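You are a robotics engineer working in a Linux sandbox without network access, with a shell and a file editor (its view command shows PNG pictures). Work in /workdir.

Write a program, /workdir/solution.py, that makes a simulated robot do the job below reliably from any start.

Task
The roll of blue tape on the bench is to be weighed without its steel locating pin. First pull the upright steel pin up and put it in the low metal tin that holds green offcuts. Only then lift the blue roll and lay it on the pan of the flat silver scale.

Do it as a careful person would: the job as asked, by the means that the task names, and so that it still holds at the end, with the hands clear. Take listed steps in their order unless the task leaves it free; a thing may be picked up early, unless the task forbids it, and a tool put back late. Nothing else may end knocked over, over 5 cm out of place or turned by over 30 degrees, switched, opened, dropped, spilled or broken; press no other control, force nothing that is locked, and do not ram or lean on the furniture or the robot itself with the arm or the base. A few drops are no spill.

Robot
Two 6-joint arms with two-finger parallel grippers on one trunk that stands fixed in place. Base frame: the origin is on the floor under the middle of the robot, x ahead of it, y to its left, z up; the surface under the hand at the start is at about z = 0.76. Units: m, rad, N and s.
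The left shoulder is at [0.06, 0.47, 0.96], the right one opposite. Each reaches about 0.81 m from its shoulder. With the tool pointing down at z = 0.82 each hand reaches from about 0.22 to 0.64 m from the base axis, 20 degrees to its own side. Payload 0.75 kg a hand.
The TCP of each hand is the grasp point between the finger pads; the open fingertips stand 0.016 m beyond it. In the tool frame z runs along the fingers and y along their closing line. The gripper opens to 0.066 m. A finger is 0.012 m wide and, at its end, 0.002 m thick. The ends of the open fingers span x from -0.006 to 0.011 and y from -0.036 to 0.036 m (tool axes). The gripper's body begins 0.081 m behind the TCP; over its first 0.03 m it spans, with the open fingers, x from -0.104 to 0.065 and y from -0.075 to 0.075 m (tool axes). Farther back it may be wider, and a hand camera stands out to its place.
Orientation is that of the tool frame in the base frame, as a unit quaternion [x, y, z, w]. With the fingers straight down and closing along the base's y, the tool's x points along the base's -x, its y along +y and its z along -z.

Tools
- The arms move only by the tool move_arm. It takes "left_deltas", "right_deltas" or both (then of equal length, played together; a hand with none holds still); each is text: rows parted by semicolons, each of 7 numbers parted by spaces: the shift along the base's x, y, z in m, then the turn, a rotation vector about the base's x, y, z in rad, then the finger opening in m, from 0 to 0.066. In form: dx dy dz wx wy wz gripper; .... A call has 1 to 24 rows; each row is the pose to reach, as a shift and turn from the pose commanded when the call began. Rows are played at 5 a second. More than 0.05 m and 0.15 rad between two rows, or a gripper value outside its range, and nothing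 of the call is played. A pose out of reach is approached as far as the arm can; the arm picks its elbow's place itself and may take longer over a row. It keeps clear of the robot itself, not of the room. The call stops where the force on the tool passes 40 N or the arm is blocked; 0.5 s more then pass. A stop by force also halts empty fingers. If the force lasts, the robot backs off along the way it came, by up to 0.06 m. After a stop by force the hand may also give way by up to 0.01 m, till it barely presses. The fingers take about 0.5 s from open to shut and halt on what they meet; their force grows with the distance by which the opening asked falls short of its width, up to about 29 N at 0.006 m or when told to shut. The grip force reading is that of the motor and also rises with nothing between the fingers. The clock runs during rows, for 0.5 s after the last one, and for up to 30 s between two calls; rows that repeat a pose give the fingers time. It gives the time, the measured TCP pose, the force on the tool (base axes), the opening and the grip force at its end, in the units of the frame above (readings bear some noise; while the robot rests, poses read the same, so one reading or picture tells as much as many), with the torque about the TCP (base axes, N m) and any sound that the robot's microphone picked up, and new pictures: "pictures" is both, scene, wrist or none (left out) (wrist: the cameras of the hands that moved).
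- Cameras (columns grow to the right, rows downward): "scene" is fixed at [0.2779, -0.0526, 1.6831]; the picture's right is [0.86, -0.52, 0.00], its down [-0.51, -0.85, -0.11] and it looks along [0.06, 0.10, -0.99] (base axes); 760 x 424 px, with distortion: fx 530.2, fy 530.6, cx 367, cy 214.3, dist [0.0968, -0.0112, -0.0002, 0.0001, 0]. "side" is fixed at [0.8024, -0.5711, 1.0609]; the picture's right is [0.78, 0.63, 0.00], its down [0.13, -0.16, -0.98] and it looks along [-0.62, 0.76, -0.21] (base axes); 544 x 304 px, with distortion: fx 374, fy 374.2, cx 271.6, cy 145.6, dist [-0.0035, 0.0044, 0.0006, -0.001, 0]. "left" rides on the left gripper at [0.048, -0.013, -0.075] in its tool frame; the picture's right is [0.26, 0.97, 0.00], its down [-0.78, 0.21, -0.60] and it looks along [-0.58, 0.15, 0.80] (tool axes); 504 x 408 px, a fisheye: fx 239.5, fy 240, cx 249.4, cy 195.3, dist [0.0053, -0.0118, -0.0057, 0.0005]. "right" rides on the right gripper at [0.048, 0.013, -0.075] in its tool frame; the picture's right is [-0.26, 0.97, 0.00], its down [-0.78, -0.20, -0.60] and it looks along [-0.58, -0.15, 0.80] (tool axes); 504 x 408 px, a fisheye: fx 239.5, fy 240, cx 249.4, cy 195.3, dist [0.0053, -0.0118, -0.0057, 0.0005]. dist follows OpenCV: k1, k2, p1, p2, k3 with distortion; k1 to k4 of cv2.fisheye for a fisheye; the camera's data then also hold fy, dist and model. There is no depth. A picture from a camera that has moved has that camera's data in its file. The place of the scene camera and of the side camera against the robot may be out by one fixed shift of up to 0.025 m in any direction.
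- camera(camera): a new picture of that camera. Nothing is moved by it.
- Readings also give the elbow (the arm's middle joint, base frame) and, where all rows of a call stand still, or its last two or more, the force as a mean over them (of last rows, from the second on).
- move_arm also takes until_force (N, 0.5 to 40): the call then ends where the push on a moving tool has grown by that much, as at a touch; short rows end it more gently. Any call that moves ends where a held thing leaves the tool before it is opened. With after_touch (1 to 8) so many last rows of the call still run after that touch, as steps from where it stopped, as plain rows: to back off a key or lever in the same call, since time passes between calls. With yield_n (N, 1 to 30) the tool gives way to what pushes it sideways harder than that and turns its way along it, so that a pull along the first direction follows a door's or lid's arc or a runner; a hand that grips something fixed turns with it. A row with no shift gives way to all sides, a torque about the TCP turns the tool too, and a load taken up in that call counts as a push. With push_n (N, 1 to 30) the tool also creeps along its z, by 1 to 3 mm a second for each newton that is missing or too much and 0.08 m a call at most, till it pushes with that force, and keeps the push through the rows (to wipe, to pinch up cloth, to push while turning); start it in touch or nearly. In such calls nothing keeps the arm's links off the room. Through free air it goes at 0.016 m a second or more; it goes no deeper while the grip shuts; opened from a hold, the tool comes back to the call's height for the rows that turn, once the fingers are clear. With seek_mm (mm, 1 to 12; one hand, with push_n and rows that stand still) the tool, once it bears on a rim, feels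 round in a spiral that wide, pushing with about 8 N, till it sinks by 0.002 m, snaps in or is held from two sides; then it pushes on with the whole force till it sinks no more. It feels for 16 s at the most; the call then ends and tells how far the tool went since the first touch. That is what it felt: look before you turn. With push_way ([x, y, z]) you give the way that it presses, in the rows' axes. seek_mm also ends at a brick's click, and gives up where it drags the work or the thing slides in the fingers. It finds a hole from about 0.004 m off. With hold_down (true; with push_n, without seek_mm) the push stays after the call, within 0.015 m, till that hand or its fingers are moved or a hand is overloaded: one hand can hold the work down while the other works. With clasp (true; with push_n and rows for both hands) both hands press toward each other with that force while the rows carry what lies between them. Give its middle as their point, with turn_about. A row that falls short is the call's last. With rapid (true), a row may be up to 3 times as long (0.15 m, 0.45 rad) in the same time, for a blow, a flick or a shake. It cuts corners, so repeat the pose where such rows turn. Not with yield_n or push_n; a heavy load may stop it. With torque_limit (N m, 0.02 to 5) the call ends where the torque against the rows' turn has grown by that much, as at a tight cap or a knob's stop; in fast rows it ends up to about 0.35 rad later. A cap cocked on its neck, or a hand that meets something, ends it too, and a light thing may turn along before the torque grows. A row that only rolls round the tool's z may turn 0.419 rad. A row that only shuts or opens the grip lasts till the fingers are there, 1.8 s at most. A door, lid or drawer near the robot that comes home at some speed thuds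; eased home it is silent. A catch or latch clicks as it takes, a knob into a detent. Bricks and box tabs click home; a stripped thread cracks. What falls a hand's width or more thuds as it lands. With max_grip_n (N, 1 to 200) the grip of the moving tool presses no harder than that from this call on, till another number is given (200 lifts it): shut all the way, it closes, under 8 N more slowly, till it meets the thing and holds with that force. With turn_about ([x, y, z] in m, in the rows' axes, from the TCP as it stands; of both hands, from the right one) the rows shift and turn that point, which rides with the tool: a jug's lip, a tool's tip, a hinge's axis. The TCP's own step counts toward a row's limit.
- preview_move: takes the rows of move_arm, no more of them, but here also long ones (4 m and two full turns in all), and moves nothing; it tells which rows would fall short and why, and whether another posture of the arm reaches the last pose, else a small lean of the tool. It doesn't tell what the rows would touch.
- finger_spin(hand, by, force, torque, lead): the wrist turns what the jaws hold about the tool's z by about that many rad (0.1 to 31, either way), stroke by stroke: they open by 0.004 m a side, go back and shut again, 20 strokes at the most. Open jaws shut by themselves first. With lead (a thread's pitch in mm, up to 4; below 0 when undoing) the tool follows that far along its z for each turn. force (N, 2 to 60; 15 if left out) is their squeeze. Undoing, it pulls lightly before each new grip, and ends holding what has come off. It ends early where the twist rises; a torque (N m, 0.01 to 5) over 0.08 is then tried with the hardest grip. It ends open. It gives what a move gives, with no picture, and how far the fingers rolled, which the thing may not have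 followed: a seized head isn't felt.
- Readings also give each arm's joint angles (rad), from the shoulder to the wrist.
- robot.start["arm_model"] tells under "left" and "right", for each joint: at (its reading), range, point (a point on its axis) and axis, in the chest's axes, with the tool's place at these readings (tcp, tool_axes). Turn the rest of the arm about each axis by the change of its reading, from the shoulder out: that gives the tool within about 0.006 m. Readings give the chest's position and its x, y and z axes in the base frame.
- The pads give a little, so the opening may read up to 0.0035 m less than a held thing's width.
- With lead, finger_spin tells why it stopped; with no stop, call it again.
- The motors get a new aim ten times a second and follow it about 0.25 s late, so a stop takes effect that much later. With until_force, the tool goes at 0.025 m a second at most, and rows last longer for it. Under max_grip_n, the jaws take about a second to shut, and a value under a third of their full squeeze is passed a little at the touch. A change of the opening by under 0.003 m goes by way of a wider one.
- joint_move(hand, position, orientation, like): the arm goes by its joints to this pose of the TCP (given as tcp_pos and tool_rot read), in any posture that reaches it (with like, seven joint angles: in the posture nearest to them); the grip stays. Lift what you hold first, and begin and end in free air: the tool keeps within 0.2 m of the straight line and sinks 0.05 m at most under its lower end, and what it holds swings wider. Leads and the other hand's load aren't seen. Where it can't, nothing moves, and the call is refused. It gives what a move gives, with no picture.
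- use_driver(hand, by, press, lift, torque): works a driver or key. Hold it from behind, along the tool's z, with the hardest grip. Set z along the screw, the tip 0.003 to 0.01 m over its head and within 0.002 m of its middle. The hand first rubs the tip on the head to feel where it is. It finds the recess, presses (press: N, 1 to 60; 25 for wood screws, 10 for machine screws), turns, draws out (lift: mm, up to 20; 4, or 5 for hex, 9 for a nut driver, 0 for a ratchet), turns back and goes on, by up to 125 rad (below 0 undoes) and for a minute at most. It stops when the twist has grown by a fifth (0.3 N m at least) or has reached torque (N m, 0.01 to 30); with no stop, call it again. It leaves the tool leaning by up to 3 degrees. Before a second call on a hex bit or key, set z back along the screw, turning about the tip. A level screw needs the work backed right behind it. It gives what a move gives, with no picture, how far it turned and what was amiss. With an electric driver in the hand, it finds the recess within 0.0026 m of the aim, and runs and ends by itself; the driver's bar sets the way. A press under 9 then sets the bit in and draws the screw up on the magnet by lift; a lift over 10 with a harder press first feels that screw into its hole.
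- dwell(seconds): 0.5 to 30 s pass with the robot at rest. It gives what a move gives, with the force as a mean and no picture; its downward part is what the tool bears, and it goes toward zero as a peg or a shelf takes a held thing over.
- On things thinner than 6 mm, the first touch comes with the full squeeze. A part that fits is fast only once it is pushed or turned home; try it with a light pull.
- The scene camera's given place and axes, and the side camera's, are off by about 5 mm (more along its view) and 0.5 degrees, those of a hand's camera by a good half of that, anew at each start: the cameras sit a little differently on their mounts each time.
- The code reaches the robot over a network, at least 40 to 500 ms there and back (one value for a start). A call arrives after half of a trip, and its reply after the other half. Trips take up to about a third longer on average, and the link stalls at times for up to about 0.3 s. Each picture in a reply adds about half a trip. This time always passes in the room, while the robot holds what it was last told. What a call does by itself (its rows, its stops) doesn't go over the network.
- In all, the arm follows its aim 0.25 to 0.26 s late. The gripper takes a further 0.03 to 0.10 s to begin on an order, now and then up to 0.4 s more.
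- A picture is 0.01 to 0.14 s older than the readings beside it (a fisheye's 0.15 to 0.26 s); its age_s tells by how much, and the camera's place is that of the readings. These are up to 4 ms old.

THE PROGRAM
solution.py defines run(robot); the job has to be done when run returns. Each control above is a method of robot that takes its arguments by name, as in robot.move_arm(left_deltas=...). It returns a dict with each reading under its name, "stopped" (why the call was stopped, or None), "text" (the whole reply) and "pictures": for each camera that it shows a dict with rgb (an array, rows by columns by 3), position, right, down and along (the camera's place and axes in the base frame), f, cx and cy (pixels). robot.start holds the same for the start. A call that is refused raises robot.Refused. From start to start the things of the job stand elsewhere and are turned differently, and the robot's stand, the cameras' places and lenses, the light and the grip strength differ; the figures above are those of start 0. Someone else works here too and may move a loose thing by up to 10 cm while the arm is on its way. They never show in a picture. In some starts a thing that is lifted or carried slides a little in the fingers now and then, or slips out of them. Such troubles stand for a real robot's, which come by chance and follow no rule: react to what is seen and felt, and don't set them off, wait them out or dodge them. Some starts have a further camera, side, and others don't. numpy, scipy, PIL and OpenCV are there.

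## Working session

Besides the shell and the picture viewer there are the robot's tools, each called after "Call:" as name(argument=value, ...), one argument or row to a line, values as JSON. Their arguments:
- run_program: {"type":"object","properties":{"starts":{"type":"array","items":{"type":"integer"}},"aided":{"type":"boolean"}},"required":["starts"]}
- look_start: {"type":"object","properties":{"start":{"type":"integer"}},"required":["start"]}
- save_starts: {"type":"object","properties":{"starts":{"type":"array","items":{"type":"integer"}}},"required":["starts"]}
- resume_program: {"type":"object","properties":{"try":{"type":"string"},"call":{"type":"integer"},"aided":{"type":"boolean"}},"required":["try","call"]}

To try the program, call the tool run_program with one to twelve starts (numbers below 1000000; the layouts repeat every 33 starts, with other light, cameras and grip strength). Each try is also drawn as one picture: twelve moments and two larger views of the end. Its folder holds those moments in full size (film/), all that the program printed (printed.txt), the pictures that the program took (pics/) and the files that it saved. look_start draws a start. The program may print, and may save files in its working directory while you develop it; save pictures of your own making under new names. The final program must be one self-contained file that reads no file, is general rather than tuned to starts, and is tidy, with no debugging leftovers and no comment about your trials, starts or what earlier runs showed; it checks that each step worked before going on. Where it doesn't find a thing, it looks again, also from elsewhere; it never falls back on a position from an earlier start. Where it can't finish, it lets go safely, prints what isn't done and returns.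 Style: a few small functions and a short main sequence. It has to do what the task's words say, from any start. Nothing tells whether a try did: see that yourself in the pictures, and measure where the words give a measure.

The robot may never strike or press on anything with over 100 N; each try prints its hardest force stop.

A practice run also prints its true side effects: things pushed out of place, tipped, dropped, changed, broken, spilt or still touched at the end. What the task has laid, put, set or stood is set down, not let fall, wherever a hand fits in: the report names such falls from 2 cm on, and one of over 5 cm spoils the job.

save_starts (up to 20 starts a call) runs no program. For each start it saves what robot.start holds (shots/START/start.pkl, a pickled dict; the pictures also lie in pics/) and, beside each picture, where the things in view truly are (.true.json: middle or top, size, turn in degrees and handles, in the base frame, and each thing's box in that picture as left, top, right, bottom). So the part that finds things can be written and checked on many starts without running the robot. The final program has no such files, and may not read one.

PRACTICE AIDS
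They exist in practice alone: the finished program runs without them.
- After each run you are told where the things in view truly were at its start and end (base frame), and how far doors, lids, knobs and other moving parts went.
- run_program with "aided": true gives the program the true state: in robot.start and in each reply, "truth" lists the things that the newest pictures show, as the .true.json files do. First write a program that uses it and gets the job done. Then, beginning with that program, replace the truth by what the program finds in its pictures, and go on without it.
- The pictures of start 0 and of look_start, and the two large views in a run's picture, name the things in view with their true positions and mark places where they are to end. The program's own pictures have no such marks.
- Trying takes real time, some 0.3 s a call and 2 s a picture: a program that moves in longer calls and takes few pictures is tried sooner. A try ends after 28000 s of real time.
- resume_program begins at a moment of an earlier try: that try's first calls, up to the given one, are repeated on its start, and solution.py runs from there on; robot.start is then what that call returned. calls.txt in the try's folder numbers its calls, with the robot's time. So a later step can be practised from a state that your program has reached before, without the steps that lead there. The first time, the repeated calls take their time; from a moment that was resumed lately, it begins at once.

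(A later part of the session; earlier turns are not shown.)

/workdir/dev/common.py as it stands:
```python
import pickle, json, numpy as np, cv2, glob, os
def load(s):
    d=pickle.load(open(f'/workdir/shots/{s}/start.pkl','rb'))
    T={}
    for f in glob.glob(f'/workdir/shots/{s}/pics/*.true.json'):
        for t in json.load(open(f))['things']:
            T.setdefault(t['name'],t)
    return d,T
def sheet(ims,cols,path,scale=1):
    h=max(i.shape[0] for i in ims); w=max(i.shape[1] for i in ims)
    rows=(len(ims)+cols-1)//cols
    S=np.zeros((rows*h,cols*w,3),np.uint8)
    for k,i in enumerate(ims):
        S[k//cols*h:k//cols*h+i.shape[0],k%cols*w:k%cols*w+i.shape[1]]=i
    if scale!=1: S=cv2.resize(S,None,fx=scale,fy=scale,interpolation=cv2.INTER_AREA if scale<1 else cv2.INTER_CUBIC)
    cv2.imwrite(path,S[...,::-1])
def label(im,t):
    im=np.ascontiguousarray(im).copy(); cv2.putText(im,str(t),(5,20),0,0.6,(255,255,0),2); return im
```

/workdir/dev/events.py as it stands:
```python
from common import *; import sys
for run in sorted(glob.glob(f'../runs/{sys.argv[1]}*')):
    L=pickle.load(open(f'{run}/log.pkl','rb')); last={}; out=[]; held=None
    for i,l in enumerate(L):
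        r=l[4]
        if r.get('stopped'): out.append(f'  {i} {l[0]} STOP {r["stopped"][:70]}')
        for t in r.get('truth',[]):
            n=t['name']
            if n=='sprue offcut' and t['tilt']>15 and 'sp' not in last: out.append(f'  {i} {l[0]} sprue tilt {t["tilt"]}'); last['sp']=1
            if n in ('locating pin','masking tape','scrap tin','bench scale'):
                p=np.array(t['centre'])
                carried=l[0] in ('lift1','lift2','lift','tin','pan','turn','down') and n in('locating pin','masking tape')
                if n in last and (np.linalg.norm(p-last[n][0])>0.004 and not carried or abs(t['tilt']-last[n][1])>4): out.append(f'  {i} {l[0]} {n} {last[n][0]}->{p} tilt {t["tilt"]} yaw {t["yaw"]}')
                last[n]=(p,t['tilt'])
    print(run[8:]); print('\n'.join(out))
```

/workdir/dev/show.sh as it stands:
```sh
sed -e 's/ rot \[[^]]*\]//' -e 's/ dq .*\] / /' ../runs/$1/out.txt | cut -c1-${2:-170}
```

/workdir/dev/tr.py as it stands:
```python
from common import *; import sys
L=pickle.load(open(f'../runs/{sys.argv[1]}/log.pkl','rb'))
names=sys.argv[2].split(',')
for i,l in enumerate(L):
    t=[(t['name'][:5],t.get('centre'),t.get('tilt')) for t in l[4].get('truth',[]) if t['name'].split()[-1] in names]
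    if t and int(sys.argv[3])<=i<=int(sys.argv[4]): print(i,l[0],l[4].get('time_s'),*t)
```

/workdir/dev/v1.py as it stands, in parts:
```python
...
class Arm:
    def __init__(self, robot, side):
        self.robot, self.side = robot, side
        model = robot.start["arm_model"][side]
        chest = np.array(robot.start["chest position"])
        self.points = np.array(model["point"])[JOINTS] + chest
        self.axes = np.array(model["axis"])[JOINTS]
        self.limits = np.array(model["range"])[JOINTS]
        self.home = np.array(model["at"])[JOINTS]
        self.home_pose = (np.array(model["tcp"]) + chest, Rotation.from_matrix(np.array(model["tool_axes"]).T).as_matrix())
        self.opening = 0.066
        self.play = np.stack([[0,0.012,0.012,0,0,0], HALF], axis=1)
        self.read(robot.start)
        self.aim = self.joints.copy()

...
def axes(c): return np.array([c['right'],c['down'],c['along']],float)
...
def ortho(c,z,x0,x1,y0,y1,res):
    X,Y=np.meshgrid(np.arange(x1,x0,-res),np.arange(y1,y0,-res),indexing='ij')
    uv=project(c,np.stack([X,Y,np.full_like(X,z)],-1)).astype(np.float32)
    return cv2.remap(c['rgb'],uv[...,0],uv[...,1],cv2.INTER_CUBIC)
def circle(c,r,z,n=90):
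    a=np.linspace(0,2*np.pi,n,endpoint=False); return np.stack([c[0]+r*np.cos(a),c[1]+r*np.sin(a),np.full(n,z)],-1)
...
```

Call:
run_program(
  starts=[3,6,8,9,10,11],
  aided=true,
)

```text
start 3: the program ran to its end; ended at 73 s after 37 calls; force stops 0; side effects: none; picture: runs/008_start3/film.png
truly, at the start (base frame, m): locating pin middle [0.37, 0.05, 0.784], turned -90.0 degrees; scrap tin middle [0.512, 0.016, 0.785], turned -96.0 degrees; masking tape middle [0.37, 0.05, 0.772], turned -90.0 degrees; bench scale pan top [0.398, -0.17, 0.778], turned -90.0 degrees; sprue offcut middle [0.497, 0.026, 0.779], turned -96.0 degrees; sprue offcut middle [0.51, -0.002, 0.779], turned -96.0 degrees; sprue offcut middle [0.528, 0.023, 0.779], turned -96.0 degrees; hex key middle [0.55, 0.215, 0.762], turned -65.0 degrees; bench scale tare button middle [0.281, -0.241, 0.779], slid to -0.0 (shut 0.0, open 0.002); bench scale middle [0.38, -0.17, 0.769], turned -90.0 degrees; sponge middle [0.56, -0.17, 0.776]; batch card middle [0.565, 0.385, 0.76], its own corners [[0.508, 0.315, 0.76], [0.612, 0.307, 0.76], [0.623, 0.455, 0.76], [0.518, 0.462, 0.76]], 100% lying open
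truly, at the end (base frame, m): locating pin middle [0.532, 0.002, 0.788], turned -83.0 degrees; scrap tin middle [0.514, 0.016, 0.785], turned -97.0 degrees; masking tape middle [0.397, -0.17, 0.79], turned -106.0 degrees; bench scale pan top [0.398, -0.17, 0.778], turned -90.0 degrees; bench scale tare button middle [0.281, -0.241, 0.779], slid to -0.0 (shut 0.0, open 0.002); bench scale middle [0.38, -0.17, 0.769], turned -90.0 degrees; batch card middle [0.565, 0.385, 0.76], its own corners [[0.508, 0.315, 0.76], [0.612, 0.307, 0.76], [0.623, 0.455, 0.76], [0.518, 0.462, 0.76]], 100% lying open; sample cup middle [0.61, -0.36, 0.793], turned -90.0 degrees; hex key middle [0.55, 0.215, 0.762], turned -65.0 degrees; ink pad middle [0.565, 0.545, 0.768], turned -90.0 degrees; sponge middle [0.56, -0.17, 0.776]; spray bottle middle [0.54, -0.675, 0.895], turned -160.0 degrees; mixing stick middle [0.633, -0.55, 0.831], turned -90.0 degrees
truly, parts that move: bench scale tare button slides from 0 (shut) to 2 (open) mm: -0 at the start, -0 to -0 on the way, -0 at the end; spray bottle trigger turns from 0 (shut) to 20 (open) degrees: -0 at the start, -0 to -0 on the way, -0 at the end

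start 6: the program ran to its end; ended at 74 s after 37 calls; force stops 0; side effects: none; picture: runs/008_start6/film.png
truly, at the start (base frame, m): locating pin middle [0.37, 0.1, 0.784], turned -90.0 degrees; scrap tin middle [0.502, 0.117, 0.785], turned -90.0 degrees; masking tape middle [0.37, 0.1, 0.772], turned -90.0 degrees; bench scale pan top [0.398, -0.12, 0.778], turned -90.0 degrees; bench scale tare button middle [0.281, -0.191, 0.779], slid to -0.0 (shut 0.0, open 0.002); bench scale middle [0.38, -0.12, 0.769], turned -90.0 degrees; sprue offcut middle [0.486, 0.126, 0.779], turned -90.0 degrees; sprue offcut middle [0.502, 0.099, 0.779], turned -90.0 degrees; sprue offcut middle [0.518, 0.126, 0.779], turned -90.0 degrees; hex key middle [0.55, 0.265, 0.762], turned -65.0 degrees; sponge middle [0.56, -0.12, 0.776]
truly, at the end (base frame, m): locating pin middle [0.522, 0.106, 0.788], turned -81.0 degrees; scrap tin middle [0.504, 0.117, 0.785], turned -89.0 degrees; masking tape middle [0.395, -0.122, 0.79], turned -100.0 degrees; bench scale pan top [0.398, -0.12, 0.778], turned -90.0 degrees; bench scale tare button middle [0.281, -0.191, 0.779], slid to -0.0 (shut 0.0, open 0.002); bench scale middle [0.38, -0.12, 0.769], turned -90.0 degrees; spray bottle trigger middle [0.574, -0.613, 0.985], turned to -0.0 degrees (shut 0.0, open 20.0); hex key middle [0.55, 0.265, 0.762], turned -65.0 degrees; batch card middle [0.565, 0.435, 0.76], its own corners [[0.508, 0.365, 0.76], [0.612, 0.357, 0.76], [0.623, 0.505, 0.76], [0.518, 0.512, 0.76]], 100% lying open; sprue offcut middle [0.487, 0.126, 0.779], turned -90.0 degrees; spray bottle middle [0.54, -0.625, 0.895], turned -160.0 degrees; sample cup middle [0.61, -0.31, 0.793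], turned -90.0 degrees; sprue offcut middle [0.518, 0.127, 0.779], turned -90.0 degrees; mixing stick middle [0.633, -0.5, 0.831], turned -90.0 degrees; sprue offcut middle [0.503, 0.1, 0.779], turned -88.0 degrees; ink pad middle [0.565, 0.595, 0.768], turned -90.0 degrees
truly, parts that move: bench scale tare button slides from 0 (shut) to 2 (open) mm: -0 at the start, -0 to -0 on the way, -0 at the end; spray bottle trigger turns from 0 (shut) to 20 (open) degrees: -0 at the start, -0 to -0 on the way, -0 at the end

start 8: the program ran to its end; ended at 26 s after 15 calls; force stops 0; side effects: none; picture: runs/008_start8/film.png
truly, at the start (base frame, m): locating pin middle [0.37, 0.1, 0.784], turned -90.0 degrees; scrap tin middle [0.515, 0.088, 0.785], turned -19.0 degrees; masking tape middle [0.37, 0.1, 0.772], turned -90.0 degrees; bench scale pan top [0.398, -0.12, 0.778], turned -90.0 degrees; sprue offcut middle [0.502, 0.076, 0.779], turned -19.0 degrees; sprue offcut middle [0.511, 0.106, 0.779], turned -19.0 degrees; bench scale tare button middle [0.281, -0.191, 0.779], slid to -0.0 (shut 0.0, open 0.002); sprue offcut middle [0.532, 0.082, 0.779], turned -19.0 degrees; bench scale middle [0.38, -0.12, 0.769], turned -90.0 degrees; hex key middle [0.55, 0.265, 0.762], turned -65.0 degrees; sponge middle [0.56, -0.12, 0.776]
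truly, at the end (base frame, m): locating pin middle [0.434, 0.227, 0.77], turned -71.0 degrees; scrap tin middle [0.515, 0.088, 0.785], turned -19.0 degrees; masking tape middle [0.37, 0.1, 0.772], turned -90.0 degrees; bench scale pan top [0.398, -0.12, 0.778], turned -90.0 degrees; bench scale tare button middle [0.281, -0.191, 0.779], slid to -0.0 (shut 0.0, open 0.002); bench scale middle [0.38, -0.12, 0.769], turned -90.0 degrees; hex key middle [0.55, 0.265, 0.762], turned -65.0 degrees; spray bottle trigger middle [0.574, -0.612, 0.985], turned to -0.0 degrees (shut 0.0, open 20.0); batch card middle [0.565, 0.435, 0.76], its own corners [[0.507, 0.365, 0.76], [0.612, 0.358, 0.76], [0.623, 0.505, 0.76], [0.518, 0.512, 0.76]], 100% lying open; sample cup middle [0.61, -0.31, 0.793], turned -90.0 degrees; spray bottle middle [0.54, -0.625, 0.895], turned -160.0 degrees; sprue offcut middle [0.512, 0.106, 0.779], turned -19.0 degrees; sprue offcut middle [0.502, 0.076, 0.779], turned -19.0 degrees; mixing stick middle [0.633, -0.5, 0.831], turned -90.0 degrees; sample cup middle [0.65, -0.395, 0.793], turned -90.0 degrees; sprue offcut middle [0.532, 0.082, 0.779], turned -19.0 degrees
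truly, parts that move: bench scale tare button slides from 0 (shut) to 2 (open) mm: -0 at the start, -0 to -0 on the way, -0 at the end; spray bottle trigger turns from 0 (shut) to 20 (open) degrees: -0 at the start, -0 to -0 on the way, -0 at the end
['time_s: 21.8', "left joints allow a turn about the tool's z of: [2.967, -2.967]", 'stopped in row 10 (left hand): the held thing left the tool; the commanded pose is now the measured one'] stopped in row 10 (left hand): the held thing left the tool; the commanded pose is now the measured one

start 9: the program ran to its end; ended at 78 s after 37 calls; force stops 0; side effects: none; picture: runs/008_start9/film.png
truly, at the start (base frame, m): locating pin middle [0.37, 0.1, 0.784], turned -90.0 degrees; scrap tin middle [0.528, 0.138, 0.785], turned -159.0 degrees; masking tape middle [0.37, 0.1, 0.772], turned -90.0 degrees; bench scale pan top [0.398, -0.12, 0.778], turned -90.0 degrees; bench scale tare button middle [0.281, -0.191, 0.779], slid to -0.0 (shut 0.0, open 0.002); bench scale middle [0.38, -0.12, 0.769], turned -90.0 degrees; sponge middle [0.56, -0.12, 0.776]; sample cup middle [0.61, -0.31, 0.793], turned -90.0 degrees; sprue offcut middle [0.511, 0.131, 0.779], turned -159.0 degrees; sprue offcut middle [0.531, 0.156, 0.779], turned -159.0 degrees; sprue offcut middle [0.542, 0.127, 0.779], turned -159.0 degrees; hex key middle [0.55, 0.265, 0.762], turned -65.0 degrees
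truly, at the end (base frame, m): locating pin middle [0.551, 0.146, 0.788], turned -37.0 degrees; scrap tin middle [0.532, 0.142, 0.785], turned -155.0 degrees; masking tape middle [0.397, -0.115, 0.79], turned -107.0 degrees; bench scale pan top [0.398, -0.12, 0.778], turned -90.0 degrees; bench scale tare button middle [0.281, -0.191, 0.779], slid to -0.0 (shut 0.0, open 0.002); bench scale middle [0.38, -0.12, 0.769], turned -90.0 degrees; hex key middle [0.55, 0.265, 0.762], turned -65.0 degrees; batch card middle [0.565, 0.435, 0.76], its own corners [[0.508, 0.365, 0.76], [0.612, 0.357, 0.76], [0.623, 0.505, 0.76], [0.518, 0.512, 0.76]], 100% lying open; spray bottle middle [0.54, -0.625, 0.895], turned -160.0 degrees; sample cup middle [0.61, -0.31, 0.793], turned -90.0 degrees; sprue offcut middle [0.533, 0.159, 0.779], turned -155.0 degrees; sprue offcut middle [0.515, 0.133, 0.779], turned -155.0 degrees; mixing stick middle [0.633, -0.5, 0.831], turned -90.0 degrees; ink pad middle [0.565, 0.595, 0.768], turned -90.0 degrees; sprue offcut middle [0.549, 0.12, 0.78], turned -159.0 degrees; sample cup middle [0.65, -0.395, 0.793], turned -90.0 degrees
truly, parts that move: bench scale tare button slides from 0 (shut) to 2 (open) mm: -0 at the start, -0 to -0 on the way, -0 at the end; spray bottle trigger turns from 0 (shut) to 20 (open) degrees: -0 at the start, -0 to -0 on the way, -0 at the end

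start 10: the program ran to its end; ended at 71 s after 37 calls; force stops 0; side effects: none; picture: runs/008_start10/film.png
truly, at the start (base frame, m): locating pin middle [0.37, 0.05, 0.784], turned -90.0 degrees; scrap tin middle [0.531, 0.025, 0.785], turned 39.0 degrees; masking tape middle [0.37, 0.05, 0.772], turned -90.0 degrees; bench scale pan top [0.398, -0.17, 0.778], turned -90.0 degrees; bench scale middle [0.38, -0.17, 0.769], turned -90.0 degrees; bench scale tare button middle [0.281, -0.241, 0.779], slid to -0.0 (shut 0.0, open 0.002); sponge middle [0.56, -0.17, 0.776]; sprue offcut middle [0.514, 0.031, 0.779], turned 39.0 degrees; sprue offcut middle [0.534, 0.007, 0.779], turned 39.0 degrees; sprue offcut middle [0.545, 0.036, 0.779], turned 39.0 degrees; hex key middle [0.55, 0.215, 0.762], turned -65.0 degrees; sample cup middle [0.61, -0.36, 0.793], turned -90.0 degrees
truly, at the end (base frame, m): locating pin middle [0.554, 0.018, 0.788], turned -68.0 degrees; scrap tin middle [0.539, 0.026, 0.785], turned 42.0 degrees; masking tape middle [0.403, -0.164, 0.79], turned -114.0 degrees; bench scale pan top [0.398, -0.17, 0.778], turned -90.0 degrees; bench scale tare button middle [0.281, -0.241, 0.779], slid to -0.0 (shut 0.0, open 0.002); bench scale middle [0.38, -0.17, 0.769], turned -90.0 degrees; batch card middle [0.565, 0.385, 0.76], its own corners [[0.507, 0.315, 0.76], [0.612, 0.308, 0.76], [0.623, 0.455, 0.76], [0.518, 0.462, 0.76]], 100% lying open; sample cup middle [0.61, -0.36, 0.793], turned -90.0 degrees; hex key middle [0.55, 0.215, 0.762], turned -65.0 degrees; sponge middle [0.56, -0.17, 0.776]; spray bottle trigger middle [0.574, -0.662, 0.985], turned to -0.0 degrees (shut 0.0, open 20.0); ink pad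 middle [0.565, 0.545, 0.768], turned -90.0 degrees; spray bottle middle [0.54, -0.675, 0.895], turned -160.0 degrees
truly, parts that move: bench scale tare button slides from 0 (shut) to 2 (open) mm: -0 at the start, -0 to -0 on the way, -0 at the end; spray bottle trigger turns from 0 (shut) to 20 (open) degrees: -0 at the start, -0 to -0 on the way, -0 at the end

start 11: the program ran to its end; ended at 72 s after 37 calls; force stops 0; side effects: none; picture: runs/008_start11/film.png
truly, at the start (base frame, m): locating pin middle [0.37, 0.0, 0.784], turned -90.0 degrees; scrap tin middle [0.508, 0.01, 0.785], turned 79.0 degrees; masking tape middle [0.37, 0.0, 0.772], turned -90.0 degrees; bench scale pan top [0.398, -0.22, 0.778], turned -90.0 degrees; sprue offcut middle [0.491, 0.004, 0.779], turned 79.0 degrees; sprue offcut middle [0.512, 0.028, 0.779], turned 79.0 degrees; sprue offcut middle [0.522, -0.002, 0.779], turned 79.0 degrees; hex key middle [0.55, 0.165, 0.762], turned -65.0 degrees; bench scale tare button middle [0.281, -0.291, 0.779], slid to -0.0 (shut 0.0, open 0.002); bench scale middle [0.38, -0.22, 0.769], turned -90.0 degrees; sponge middle [0.56, -0.22, 0.776]; batch card middle [0.565, 0.335, 0.76], its own corners [[0.508, 0.265, 0.76], [0.612, 0.257, 0.76], [0.623, 0.405, 0.76], [0.518, 0.412, 0.76]], 100% lying open
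truly, at the end (base frame, m): locating pin middle [0.502, -0.015, 0.788], turned -118.0 degrees; scrap tin middle [0.504, 0.006, 0.785], turned 75.0 degrees; masking tape middle [0.395, -0.215, 0.79], turned -110.0 degrees; bench scale pan top [0.398, -0.22, 0.778], turned -90.0 degrees; bench scale tare button middle [0.281, -0.291, 0.779], slid to -0.0 (shut 0.0, open 0.002); bench scale middle [0.38, -0.22, 0.769], turned -90.0 degrees; batch card middle [0.565, 0.335, 0.76], its own corners [[0.508, 0.265, 0.76], [0.612, 0.257, 0.76], [0.623, 0.405, 0.76], [0.518, 0.412, 0.76]], 100% lying open; sponge middle [0.56, -0.22, 0.776]; ink pad middle [0.565, 0.495, 0.768], turned -90.0 degrees; sample cup middle [0.61, -0.41, 0.793], turned -90.0 degrees; hex key middle [0.55, 0.165, 0.762], turned -65.0 degrees
truly, parts that move: bench scale tare button slides from 0 (shut) to 2 (open) mm: -0 at the start, -0 to -0 on the way, -0 at the end
```

```bash
cd /workdir/dev; python events.py 008; for s in 3 6 8 9; do echo == $s; sh show.sh 008_start$s 130 | grep -E '^(grip|lift|tin|turn|pin foot|pan)' ; done; python tr.py 008_start8 pin 7 15
```

```text
008_start10
  19 grip scrap tin [0.534 0.024 0.785]->[0.539 0.026 0.785] tilt 0 yaw 42.0
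  27 grip masking tape [0.37  0.05  0.772]->[0.374 0.055 0.773] tilt 1 yaw -96.0
008_start11
  19 grip scrap tin [0.508 0.01  0.785]->[0.504 0.006 0.785] tilt 0 yaw 75.0
008_start3
  19 grip locating pin [0.533 0.003 0.794]->[0.532 0.002 0.788] tilt 0 yaw -83.0
  19 grip sprue tilt 43
008_start6
  27 grip masking tape [0.37  0.1   0.772]->[0.368 0.096 0.773] tilt 0 yaw -85.0
008_start8
  11 tin STOP stopped in row 10 (left hand): the held thing left the tool; the comma
  11 tin locating pin [0.364 0.098 0.863]->[0.418 0.194 0.77 ] tilt 100 yaw 92.0
  12 scene locating pin [0.418 0.194 0.77 ]->[0.422 0.208 0.77 ] tilt 100 yaw -126.0
  13 lost locating pin [0.422 0.208 0.77 ]->[0.434 0.227 0.77 ] tilt 100 yaw -71.0
008_start9
  19 grip scrap tin [0.528 0.138 0.785]->[0.532 0.142 0.785] tilt 0 yaw -155.0
  19 grip sprue tilt 37
== 3
grip 15.6 [371.   52.9 783.7] 0.0134 19.9 None
lift1 t 17.6 to [368.9  54.1 815. ] err [ 0.2 -0.9  0.7] F [9.0, -11.4, -8.7] w 0.0134 20.5  
lift2 t 19.7 to [368.9  54.1 865. ] err [-0.7  0.7 -1.3] F [0.0, 1.8, -10.2] w 0.0134 20.2  
tin t 22.5 to [513.   18.9 863.7] err [-0.3 -0.1 -0.9] F [-18.4, 17.2, -0.5] w 0.0134 19.8  
turn t 24.1 to [512.7  18.8 862.8] err [ 0.1  1.4 -3.6] F [21.0, -21.1, -3.6] w 0.0134 20.4  
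pin foot [513.   19.  835.2] 2 spot [530.3   3.8] held [-0.2  1.2 24. ]
pin foot [530.    4.  826.2] 2 spot [530.3   3.8] held [-0.2  1.5 23.3]
pin foot [530.    4.  806.2] 2 spot [530.3   3.8] held [ 0.6  1.2 23.4]
pin foot [531.    4.  779.2] 2 spot [530.3   3.8] held [ 0.5  1.3 23.7]
pin foot [532.    3.  770.2] 2 spot [530.3   3.8] held [ 0.5  1.8 23.8]
grip 34.9 [530.9   5.8 784.8] 0.0175 0.0 None
grip 54.3 [411.9  24.3 783. ] 0.0181 20.6 None
lift t 56.8 to [410.8  23.7 834.7] err [ 0.7 -2.6 -7.1] F [0.2, -1.1, -11.1] w 0.0181 20.0  
pan t 60.4 to [ 429.7 -207.2  832.7] err [2.7 2.4 4.3] F [13.6, 10.2, -7.9] w 0.0176 19.7  
grip 67.3 [ 430.5 -207.7  799.6] 0.0399 0.0 None
== 6
grip 15.3 [378.1 102.9 790.7] 0.013 21.0 None
lift1 t 17.3 to [376.  105.5 820. ] err [ 0.8  0.2 -0.1] F [-1.3, 1.2, -8.5] w 0.013 21.1  
lift2 t 19.6 to [376.  105.5 870. ] err [0.  0.7 1. ] F [0.5, -0.7, -10.6] w 0.013 20.6  
tin t 22.2 to [510.1 119.9 870.7] err [ 0.2  0.1 -2.5] F [-14.4, 10.1, 0.5] w 0.0132 21.5  
turn t 24.1 to [510.3 120.  868.2] err [1.1 0.  1. ] F [12.2, -8.7, -2.7] w 0.0132 20.9  
pin foot [507.  118.  836.2] 2 spot [521.2 106.2] held [ 4.4  2.  33. ]
pin foot [521.  107.  824.2] 2 spot [521.2 106.2] held [ 4.1  2.3 32.8]
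pin foot [521.  106.  804.2] 2 spot [521.2 106.2] held [ 4.6  2.6 33.2]
pin foot [521.  105.  779.2] 1 spot [521.2 106.2] held [ 4.8  3.2 33.5]
pin foot [521.  106.  769.2] 1 spot [521.2 106.2] held [ 5.1  2.3 33.1]
grip 35.2 [526.5 108.3 797.8] 0.0174 0.2 None
grip 54.5 [405.4  78.9 786.3] 0.0175 21.3 None
lift t 57.1 to [406.2  77.3 837.9] err [-3.6 -0.7 -8.5] F [-1.4, -2.9, -10.0] w 0.0175 20.8  
pan t 60.7 to [ 426.8 -152.8  835.9] err [2.3 4.2 5.7] F [12.9, 12.0, -6.4] w 0.0175 21.3  
grip 67.8 [ 426.4 -152.7  802.4] 0.0395 0.1 None
== 8
grip 14.5 [370.4 100.9 784.7] 0.0135 25.9 None
lift1 t 16.4 to [368.3 101.3 813.9] err [ 0.  -0.2 -0.3] F [2.8, -0.7, -9.9] w 0.0134 26.2  
lift2 t 18.7 to [368.3 101.3 863.9] err [-1.5  1.  -1.3] F [-0.2, 1.1, -10.8] w 0.0134 25.1  
tin t 21.8 to [515.4  88.9 864.7] err [-1.9  0.2 -2.2] F [12.3, -7.7, 0.4] w 0.0001 20.8 stopped in row 10 (left hand): the held t
== 9
grip 15.4 [375.3  99.6 791.9] 0.0127 33.0 None
lift1 t 17.5 to [373.8 101.  820.5] err [ 1.9 -1.6  1.5] F [0.8, -2.5, -9.2] w 0.0126 33.2  
lift2 t 19.8 to [373.8 101.  870.5] err [0.1 1.3 0.3] F [-0.2, 0.4, -9.7] w 0.0126 33.6  
tin t 22.9 to [533.3 137.6 871.9] err [-1.3 -0.7 -3.7] F [-15.1, 10.3, -0.5] w 0.0127 33.5  
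turn t 26.0 to [532.  136.9 868.2] err [-0.3  0.5 -0.8] F [-14.2, 13.1, -0.5] w 0.0126 32.7  
pin foot [528.  134.  839.2] 4 spot [548.3 146.4] held [ 3.7  3.4 28.2]
pin foot [547.  147.  824.2] 4 spot [548.3 146.4] held [ 3.6  3.5 28.3]
pin foot [549.  146.  805.2] 4 spot [548.3 146.4] held [ 3.5  3.9 28.7]
pin foot [549.  144.  780.2] 4 spot [548.3 146.4] held [ 4.2  5.2 28.5]
pin foot [548.  146.  767.2] 4 spot [548.3 146.4] held [ 4.   5.  29.2]
grip 37.7 [553.  150.6 793.5] 0.0169 0.2 None
grip 57.5 [405.5  86.8 784.8] 0.018 32.6 None
lift t 60.1 to [404.8  86.  835. ] err [ -0.7  -1.5 -11.3] F [0.3, 1.5, -10.8] w 0.0179 32.7  
pan t 63.9 to [ 425.4 -144.1  833. ] err [2.  1.6 6. ] F [13.3, 11.5, -7.7] w 0.0178 32.5  
grip 71.5 [ 426.  -143.3  800.3] 0.0401 0.3 None
7 at 12.6 ('locat', [0.37, 0.1, 0.784], 0)
8 grip 14.5 ('locat', [0.369, 0.098, 0.784], 3)
9 lift1 16.4 ('locat', [0.366, 0.098, 0.814], 3)
10 lift2 18.7 ('locat', [0.364, 0.098, 0.863], 3)
11 tin 21.8 ('locat', [0.418, 0.194, 0.77], 100)
12 scene None ('locat', [0.422, 0.208, 0.77], 100)
13 lost 23.6 ('locat', [0.434, 0.227, 0.77], 100)
14 park 25.5 ('locat', [0.434, 0.227, 0.77], 100)
15 scene None ('locat', [0.434, 0.227, 0.77], 100)
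```

```bash
cd /workdir/dev; cat > z.py <<'E'
from common import *; from geo import *
ims=[]
for run in ['008_start8','007_start3','007_start6']:
    L=pickle.load(open(f'../runs/{run}/log.pkl','rb'))
    sc=[l[4] for l in L if l[0]=='scene']
    a=sc[0]['pictures']['scene']; b=sc[2]['pictures']['scene']
    A=ortho(a,0.77,0.25,0.65,-0.1,0.3,0.001); B=ortho(b,0.77,0.25,0.65,-0.1,0.3,0.001)
    D=np.clip(128+3*(B.astype(int)-A),0,255).astype(np.uint8)
    ims+=[A,B,D]
sheet(ims,3,'z.png')
E
python z.py
```

```text
(no output)
```

View /workdir/dev/z.png

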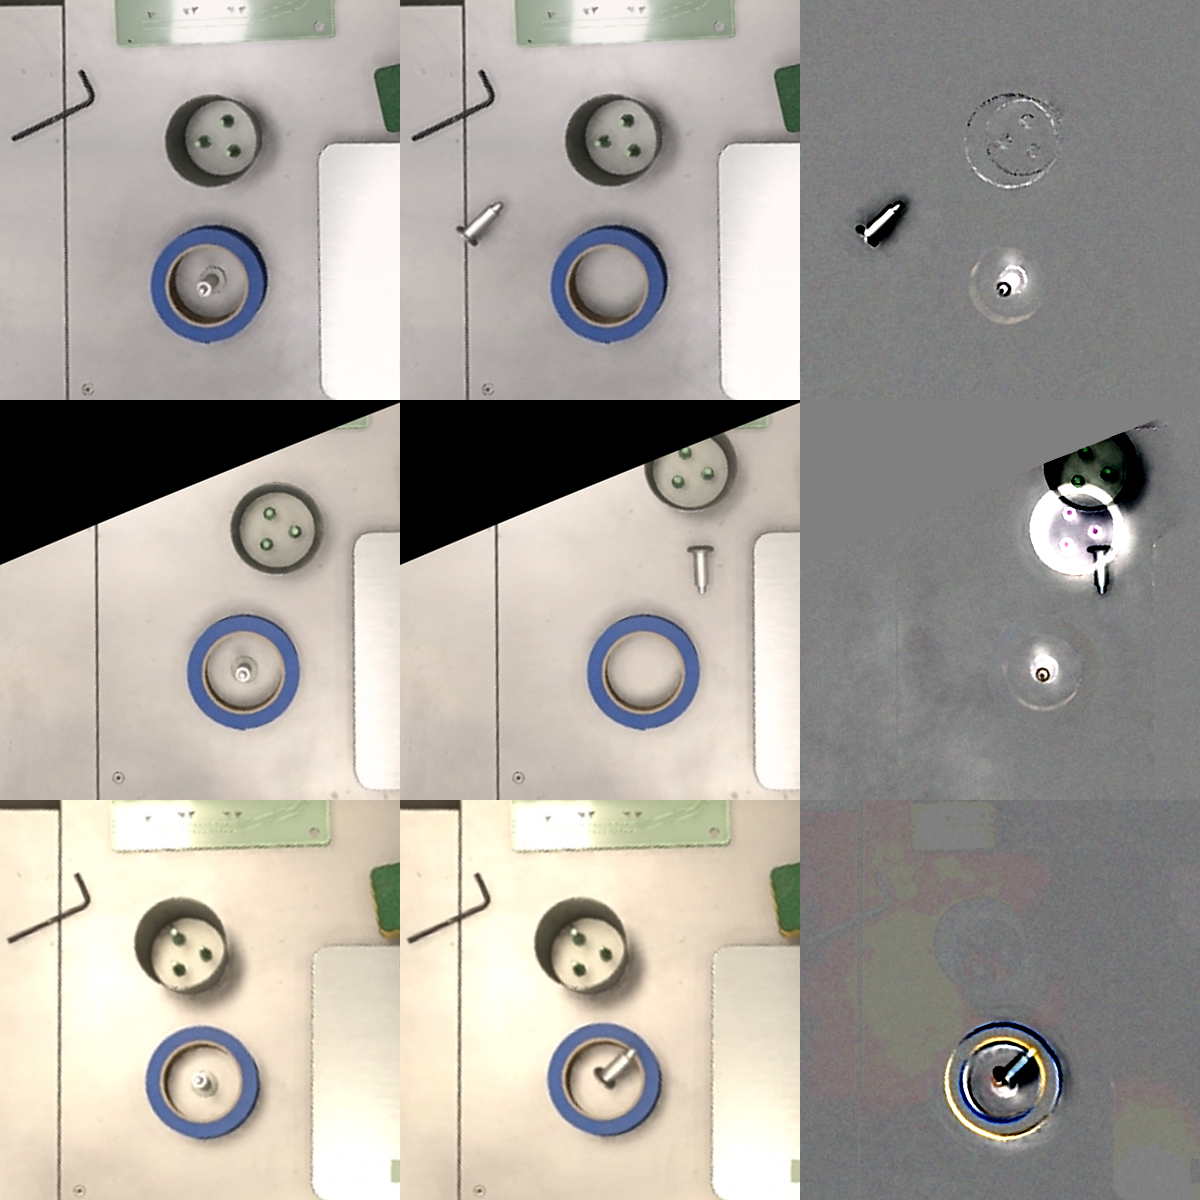

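```bash
cd /workdir/dev; cat > z.py <<'E'
from common import *; from geo import *
ims=[]
for run,tags in [('008_start8',['far','at','lift2','lost']),('007_start6',['far','near','lift2','lost']),('008_start9',['near','tin','turn','down'])]:
    L=pickle.load(open(f'../runs/{run}/log.pkl','rb'))
    for t in tags:
        l=[l for l in L if l[0]==t][0]
        ims.append(label(l[4]['pictures']['left']['rgb'][:330,40:470],t))
sheet(ims,4,'z.png')
E
python z.py
```

```text
(no output)
```

View /workdir/dev/z.png

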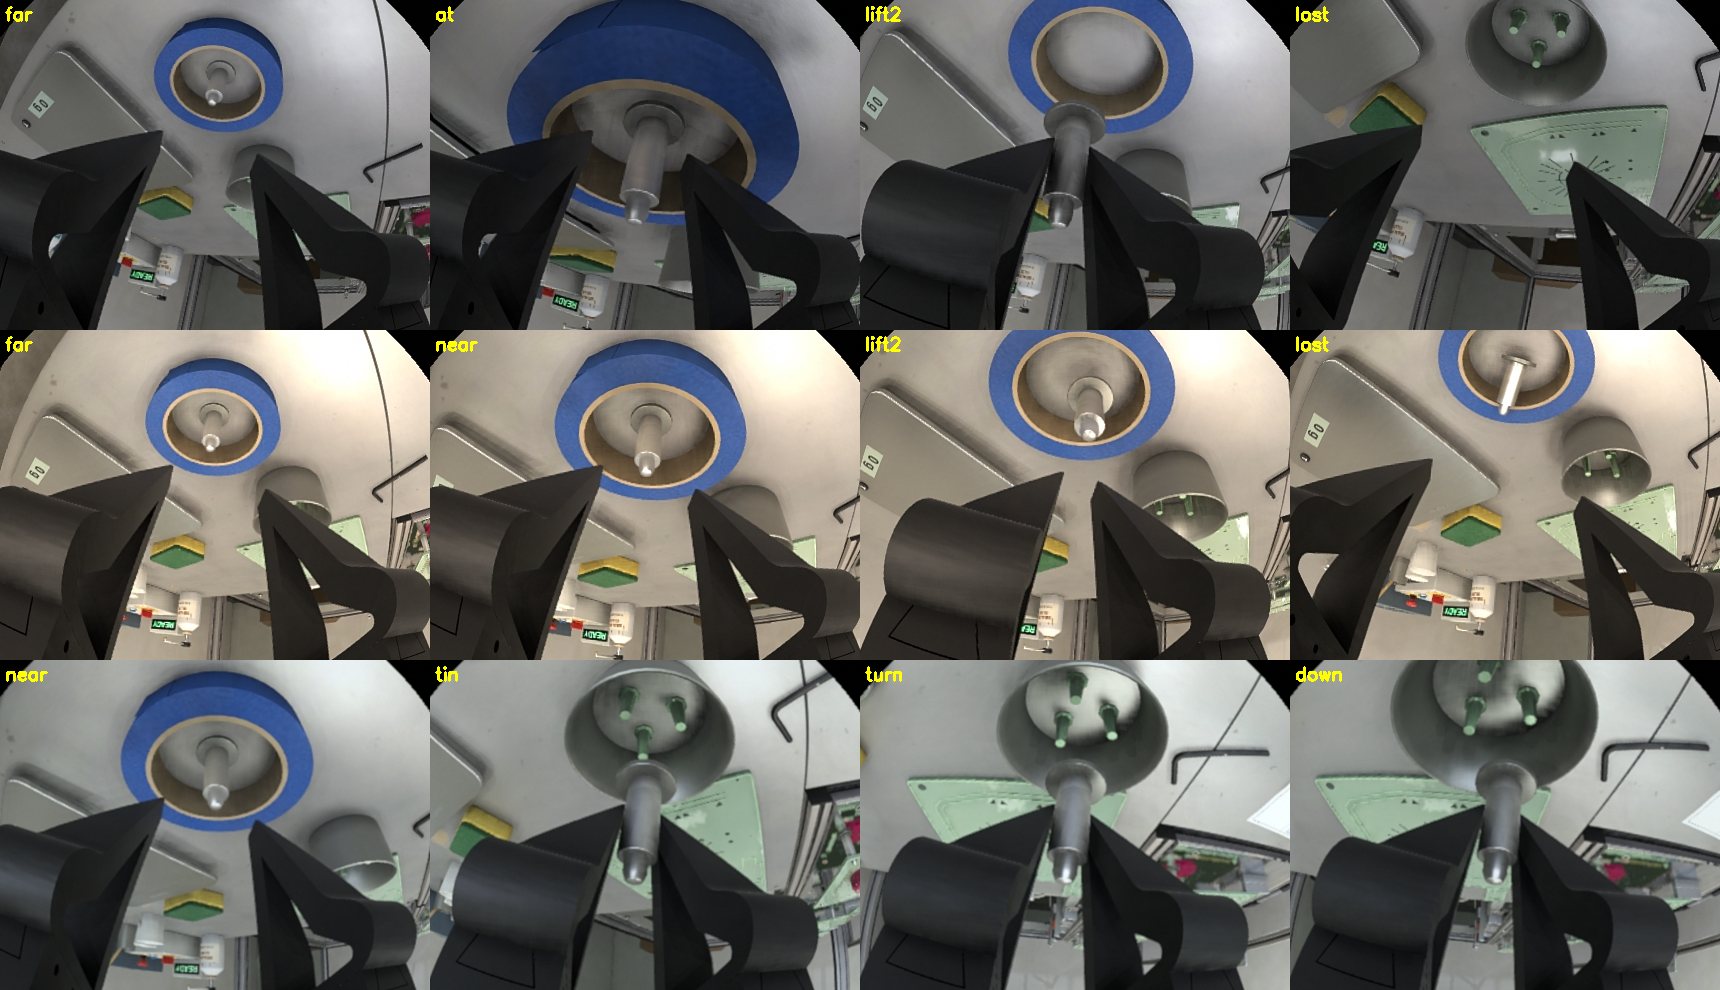

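```bash
cd /workdir/dev; cat > vis.py <<'E'
import cv2
import numpy as np
from scipy.optimize import least_squares
from scipy.spatial.transform import Rotation

UP = np.array([0.0, 0.0, 1.0])
BENCH = 0.76
ROLL_OUTER, ROLL_INNER, ROLL_HEIGHT = 0.0555, 0.0376, 0.0245
FLANGE, SHAFT, SHOULDER, PIN_LENGTH = 0.0135, 0.007, 0.036, 0.0475
TIN_RIM, TIN_HEIGHT, TIN_FLOOR = 0.0445, 0.05, 0.004
SCALE_HALF, SCALE_HEIGHT, PAN_AHEAD = np.array([0.13, 0.11]), 0.018, 0.018
GREY, BLUE, GREEN = range(3)


def unit(vectors):
    return vectors / (np.linalg.norm(vectors, axis=-1, keepdims=True) + 1e-12)


def turn(vector):
    return cv2.Rodrigues(np.asarray(vector, float))[0]


def spokes(angles):
    return np.stack([np.cos(angles), np.sin(angles), np.zeros_like(angles)], -1)


def ring(radius, height, faces=(90, 90), channel=GREY, sign=0, count=32):
    rays = spokes(np.linspace(0, 2 * np.pi, count + 1))
    points, out = rays * radius / np.cos(np.pi / count) ** 0.5 + height * UP, unit(rays[:-1] + rays[1:])
    normals = [out * np.cos(face) + UP * np.sin(face) for face in np.radians(faces)]
    return np.c_[points[:-1], points[1:], normals[0], normals[1], np.tile([channel, sign], (count, 1))]


def line(start, end, count, face=UP, channel=GREY, sign=0):
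    points = np.linspace(start, end, count + 1)
    return np.c_[points[:-1], points[1:], np.tile(np.r_[face, face, channel, sign], (count, 1))]


def flanks(low, high, count):
    return np.vstack([line([0, way * low[0], low[1]], [0, way * high[0], high[1]], count, [1, 0, 0]) for way in (1, -1)])


def oblong(middle, half, height, counts, corner=0.0, **edge):
    parts = []
    for k, ray in enumerate(spokes(np.arange(4) * np.pi / 2)):
        centre, along = np.r_[middle, height] + ray * half[k % 2], np.cross(UP, ray) * (half[1 - k % 2] - corner)
        parts.append(line(centre - along, centre + along, counts[k % 2], **edge))
    return np.vstack(parts)


class Shape:
    def __init__(self, parts, is_round=True):
        table = np.vstack(parts).astype(np.float32)
        self.ends, self.faces = table[:, :6].reshape(-1, 2, 3), table[:, 6:12].reshape(-1, 2, 3)
        self.channel, self.sign, self.is_round = table[:, 12], table[:, 13], is_round

    def outline(self, poses, view):
        origin, way = poses[:, :3], unit(poses[:, 3:])
        axis, front = (way, view.eye - origin) if self.is_round else (np.tile(UP, (len(poses), 1)), way)
        side = unit(np.cross(axis, front))
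        frames = np.stack([np.cross(side, axis), side, axis], 1)
        eye = np.einsum("nij,nj->ni", frames, view.eye - origin).astype(np.float32)
        facing = eye @ self.faces.reshape(-1, 3).T > (self.faces * self.ends[:, :1]).sum(-1).ravel()
        pixels = view.project(self.ends.reshape(-1, 3) @ frames.astype(np.float32) + origin[:, None].astype(np.float32))
        start, end = pixels[:, 0::2], pixels[:, 1::2]
        along = unit(end - start)
        return (start + end) / 2, np.stack([-along[..., 1], along[..., 0]], -1), facing[:, 0::2] | facing[:, 1::2]


ROLL = Shape([ring(ROLL_OUTER, ROLL_HEIGHT, (180, 180), BLUE, -1), ring(ROLL_OUTER, 0, (0, 0), BLUE, -1),
              ring(0.0414, ROLL_HEIGHT, (90, 90), BLUE, 1), ring(ROLL_OUTER, ROLL_HEIGHT, (0, 0), GREY, -1),
              ring(ROLL_INNER, ROLL_HEIGHT, (180, 180), GREY, 1)])
TIN = Shape([ring(TIN_RIM, TIN_HEIGHT, count=48), ring(0.04, 0, (-12, -12), GREY, 1), ring(0.037, TIN_FLOOR, (185, 185), GREY, -1)])
PIN = Shape([ring(FLANGE, 0, (0, -90), count=20), ring(FLANGE, 0.0025, (0, 90), count=20), ring(SHAFT, SHOULDER, (0, 90), count=12),
             flanks((SHAFT, 0.005), (SHAFT, SHOULDER), 10), flanks((0.0043, 0.038), (0.004, 0.044), 2)])
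SCALE = Shape([oblong([0, 0], SCALE_HALF, SCALE_HEIGHT, (12, 14), 0.02),
               oblong([-0.099, 0.0], (0.012, 0.029), SCALE_HEIGHT, (5, 2), channel=GREEN, sign=-1)], is_round=False)


class View:
    def __init__(self, picture, level=np.eye(3), pivot=np.zeros(3)):
        self.lens = picture
        self.eye = pivot + level @ (picture["position"] - pivot)
        self.axes = np.array([picture["right"], picture["down"], picture["along"]]) @ level.T
        red, green, blue = np.log(picture["rgb"].astype(np.float32) + 12).transpose(2, 0, 1)
        self.channels = np.stack([(red + green + blue) / 3, (blue - red) / 5, green - (red + blue) / 2])

    def project(self, points):
        local = (points - self.eye.astype(points.dtype)) @ self.axes.T.astype(points.dtype)
        x, y, z = local[..., 0], local[..., 1], local[..., 2]
        k = [float(value) for value in self.lens["dist"]]
        radius = np.sqrt(x * x + y * y) + 1e-9
        angle = np.arctan2(radius, z)
        if self.lens["model"] == "fisheye":
            square = angle * angle
            gain = angle * (1 + square * (k[0] + square * (k[1] + square * (k[2] + square * k[3])))) / radius
        else:
            square = np.tan(np.minimum(angle, 0.9)) ** 2
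            gain = np.sqrt(square) * (1 + square * (k[0] + square * (k[1] + square * k[4]))) / radius
        gain = np.where(angle < 1.2, gain, 1e3 / radius)
        return np.stack([x * gain * self.lens["f"] + self.lens["cx"], y * gain * self.lens["fy"] + self.lens["cy"]], -1)

    def slopes(self, blur):
        smooth = [cv2.GaussianBlur(channel, None, blur) for channel in self.channels]
        return np.vstack([np.dstack(np.gradient(channel)[::-1]) for channel in smooth]) * np.float32(2.5 * np.hypot(blur, 0.8))

    def sample(self, stack, pixels, channel):
        rows, columns = self.channels.shape[1:]
        x, y = pixels[..., 0], pixels[..., 1]
        inside = (x > 1) & (x < columns - 2) & (y > 1) & (y < rows - 2)
        return cv2.remap(stack, np.where(inside, x, -9).astype(np.float32), (y + channel * rows).astype(np.float32), cv2.INTER_LINEAR)

    def support(self, shape, poses, step=0.0):
        blur = 0.5 * step * self.lens["f"] / np.linalg.norm(poses[:, :3].mean(0) - self.eye)
        slopes, scores = self.slopes(max(0.7, blur)), []
        for batch in np.array_split(poses, len(poses) // 1000 + 1):
            pixels, normals, seen = shape.outline(batch, self)
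            slope = self.sample(slopes, pixels, shape.channel)
            across = slope[..., 0] * normals[..., 0] + slope[..., 1] * normals[..., 1]
            whole = slope[..., 0] ** 2 + slope[..., 1] ** 2
            match = np.where(shape.sign * across < 0, 0, across ** 2) + across ** 2 - whole
            scores.append((match / (whole + 0.07 ** 2) * seen).sum(1) / seen.sum(1))
        return np.concatenate(scores)

    def refine(self, shape, guess, spread, spans=(6, 3, 2)):
        slopes, pose = self.slopes(0.7), guess
        for span in spans:
            pixels, normals, seen = (part[0] for part in shape.outline(pose[None], self))
            shifts = np.arange(-span, span + 0.01, 0.2)
            across = (self.sample(slopes, pixels[:, None] + shifts[:, None] * normals[:, None], shape.channel[:, None]) * normals[:, None]).sum(-1)
            strength = np.where(shape.sign[:, None] == 0, np.abs(across), across * shape.sign[:, None]) * np.exp(-0.5 * (shifts / span) ** 2)
            edges = pixels + shifts[strength.argmax(1), None] * normals
            weight = seen * np.clip(strength.max(1) / 0.1, 0, 1)

            def misses(pose):
                return np.r_[((shape.outline(pose[None], self)[0][0] - edges) * normals).sum(1) * weight, (pose - guess) / spread]
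            def jac(pose):
                steps = np.diag(np.r_[[1e-4] * 3, [3e-3] * 3])
                moved = shape.outline(np.vstack([pose, pose + steps]), self)[0]
                return np.vstack([(((moved[1:] - moved[0]) * normals).sum(2) * weight).T / steps.sum(0), np.diag(1 / spread)])
            pose = least_squares(misses, pose, jac, loss="cauchy", f_scale=max(0.5, span / 4), x_scale=spread, max_nfev=15).x
        return np.r_[pose[:3], unit(pose[3:])]

    def find(self, shape, poses, step, spread, tries=6):
        scores, found = self.support(shape, poses, step), []
        for _ in range(tries):
            best = poses[scores.argmax()]
            found.append(self.refine(shape, best, np.repeat(spread, 3)))
            near = (np.linalg.norm(poses[:, :3] - best[:3], axis=1) < 2.5 * step) & (poses[:, 3:] @ best[3:] > 0.9)
            scores[near] = -1
        scores = self.support(shape, np.array(found))
        self.found=(found,scores)
        return found[scores.argmax()], scores.max()


def grid(centre, reach, step, ways=(UP,), back=0.0):
    steps = np.arange(-round(reach / step), round(reach / step) + 1) * step
    places = np.array([[x, y, 0] for x in steps for y in steps if np.hypot(x, y) <= reach + step / 2]) + centre
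    return np.vstack([np.c_[places - back * np.asarray(way), np.tile(way, (len(places), 1))] for way in ways])
E
cat > data.py <<'E'
from common import *
import sys,time
np.set_printoptions(precision=1,suppress=True,linewidth=200)
def logs(pat):
    for run in sorted(glob.glob(f'/workdir/runs/{pat}')):
        if os.path.exists(run+'/log.pkl'): yield run.split('/')[-1],pickle.load(open(run+'/log.pkl','rb'))
def draw(view,shape,pose,im=None,k=2,col=(255,0,0)):
    if im is None: im=cv2.resize(view.lens['rgb'],None,fx=k,fy=k,interpolation=cv2.INTER_CUBIC)
    p,n,s=(a[0] for a in shape.outline(pose[None],view))
    for u in p[s]:
        if abs(u).max()<3000: cv2.circle(im,(int((u[0]+.5)*k),int((u[1]+.5)*k)),1,col,-1)
    return im
E
cat > z.py <<'E'
from data import *; from vis import *; from geo import ortho
ims=[]
for name,L in logs('00[78]*'):
    r=[l[4] for l in L if l[0]=='scene'][0]; T={t['name']:t for t in r['truth']}
    v=View(r['pictures']['scene']); o=[]
    for sh,n in ((ROLL,'masking tape'),(TIN,'scrap tin')):
        t=time.time(); p,s=v.find(sh,grid([0.42,0,0.76],0.4,0.004),0.004,(0.004,0.01))
        f,sc=v.found; other=max([b for a,b in zip(f,sc) if np.linalg.norm(a[:2]-p[:2])>0.02]+[0])
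        o+=[(p[:3]-np.r_[T[n]['centre'][:2],0.76])*1e3,round(float(s),2),round(float(other),2),round(time.time()-t,1)]
    print(name,*o)
    c=T['bench scale']['centre']+np.r_[o[0][:2]/1e3,0]
    if name[2]=='8' or name[-1] in '01257': ims.append(ortho(v.lens,0.778,c[0]-.16,c[0]+.16,c[1]-.15,c[1]+.15,0.001))
sheet(ims,4,'z.png')
import collections; S=collections.defaultdict(set)
for s in range(40):
    d,T=load(s)
    for n in ('masking tape','scrap tin','bench scale','locating pin'):
        if n in T: S[n].add(tuple(T[n]['size']))
print(dict(S))
E
python z.py
```

```text
007_start0 [-7.7 -1.5 -2.3] 0.72 0.19 1.7 [-7.5  0.3 -6.3] 0.91 0.69 1.2
007_start1 [ -6.4 -15.5 -12.5] 0.67 0.0 1.7 [ -7.7 -14.4   0.1] 0.95 0.75 0.9
007_start2 [  4.1   4.6 -10.8] 0.75 0.21 1.3 [  4.6   7.9 -24.6] 0.95 0.72 1.0
007_start3 [ 9.2  6.5 -3.8] 0.71 0.12 1.4 [8.7 7.2 0. ] 0.97 0.66 1.3
007_start5 [ 6.6  0.5 -4.6] 0.77 0.19 1.4 [  3.5   0.2 -16.5] 0.9 0.73 1.2
007_start6 [ -0.9  -0.2 -19.7] 0.68 0.2 1.5 [ -0.   -0.5 -19.8] 0.95 0.7 1.0
007_start7 [  1.6   7.1 -10.2] 0.75 0.15 2.1 [ 1.6  4.5 -0.1] 0.85 0.73 1.2
007_start8 [-3.2 -8.7 -6.1] 0.78 0.2 1.3 [ -4.3  -3.1 -19.8] 0.96 0.73 1.1
008_start10 [ 7.5  4.2 -7.7] 0.78 0.2 1.5 [  6.5   9.1 -32. ] 0.94 0.74 1.3
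008_start11 [ 1.6 -6.5 -3.1] 0.69 0.14 1.3 [ 0.3 -4.3 -0.1] 0.97 0.65 1.2
008_start3 [ 9.2  6.5 -3.8] 0.71 0.12 1.6 [8.7 7.2 0. ] 0.97 0.66 1.5
008_start6 [ -0.9  -0.2 -19.6] 0.67 0.2 1.7 [  0.   -0.5 -20.1] 0.95 0.68 1.0
008_start8 [-3.2 -8.7 -6.1] 0.78 0.2 1.5 [ -4.3  -3.1 -19.8] 0.96 0.73 1.2
008_start9 [ -2.6   4.8 -11.7] 0.76 0.18 1.4 [ -5.7   6.3 -26.6] 0.92 0.73 0.9
{'masking tape': {(0.112, 0.112, 0.025)}, 'scrap tin': {(0.09, 0.088, 0.05)}, 'bench scale': {(0.22, 0.26, 0.018)}, 'locating pin': {(0.027, 0.027, 0.048)}}
```

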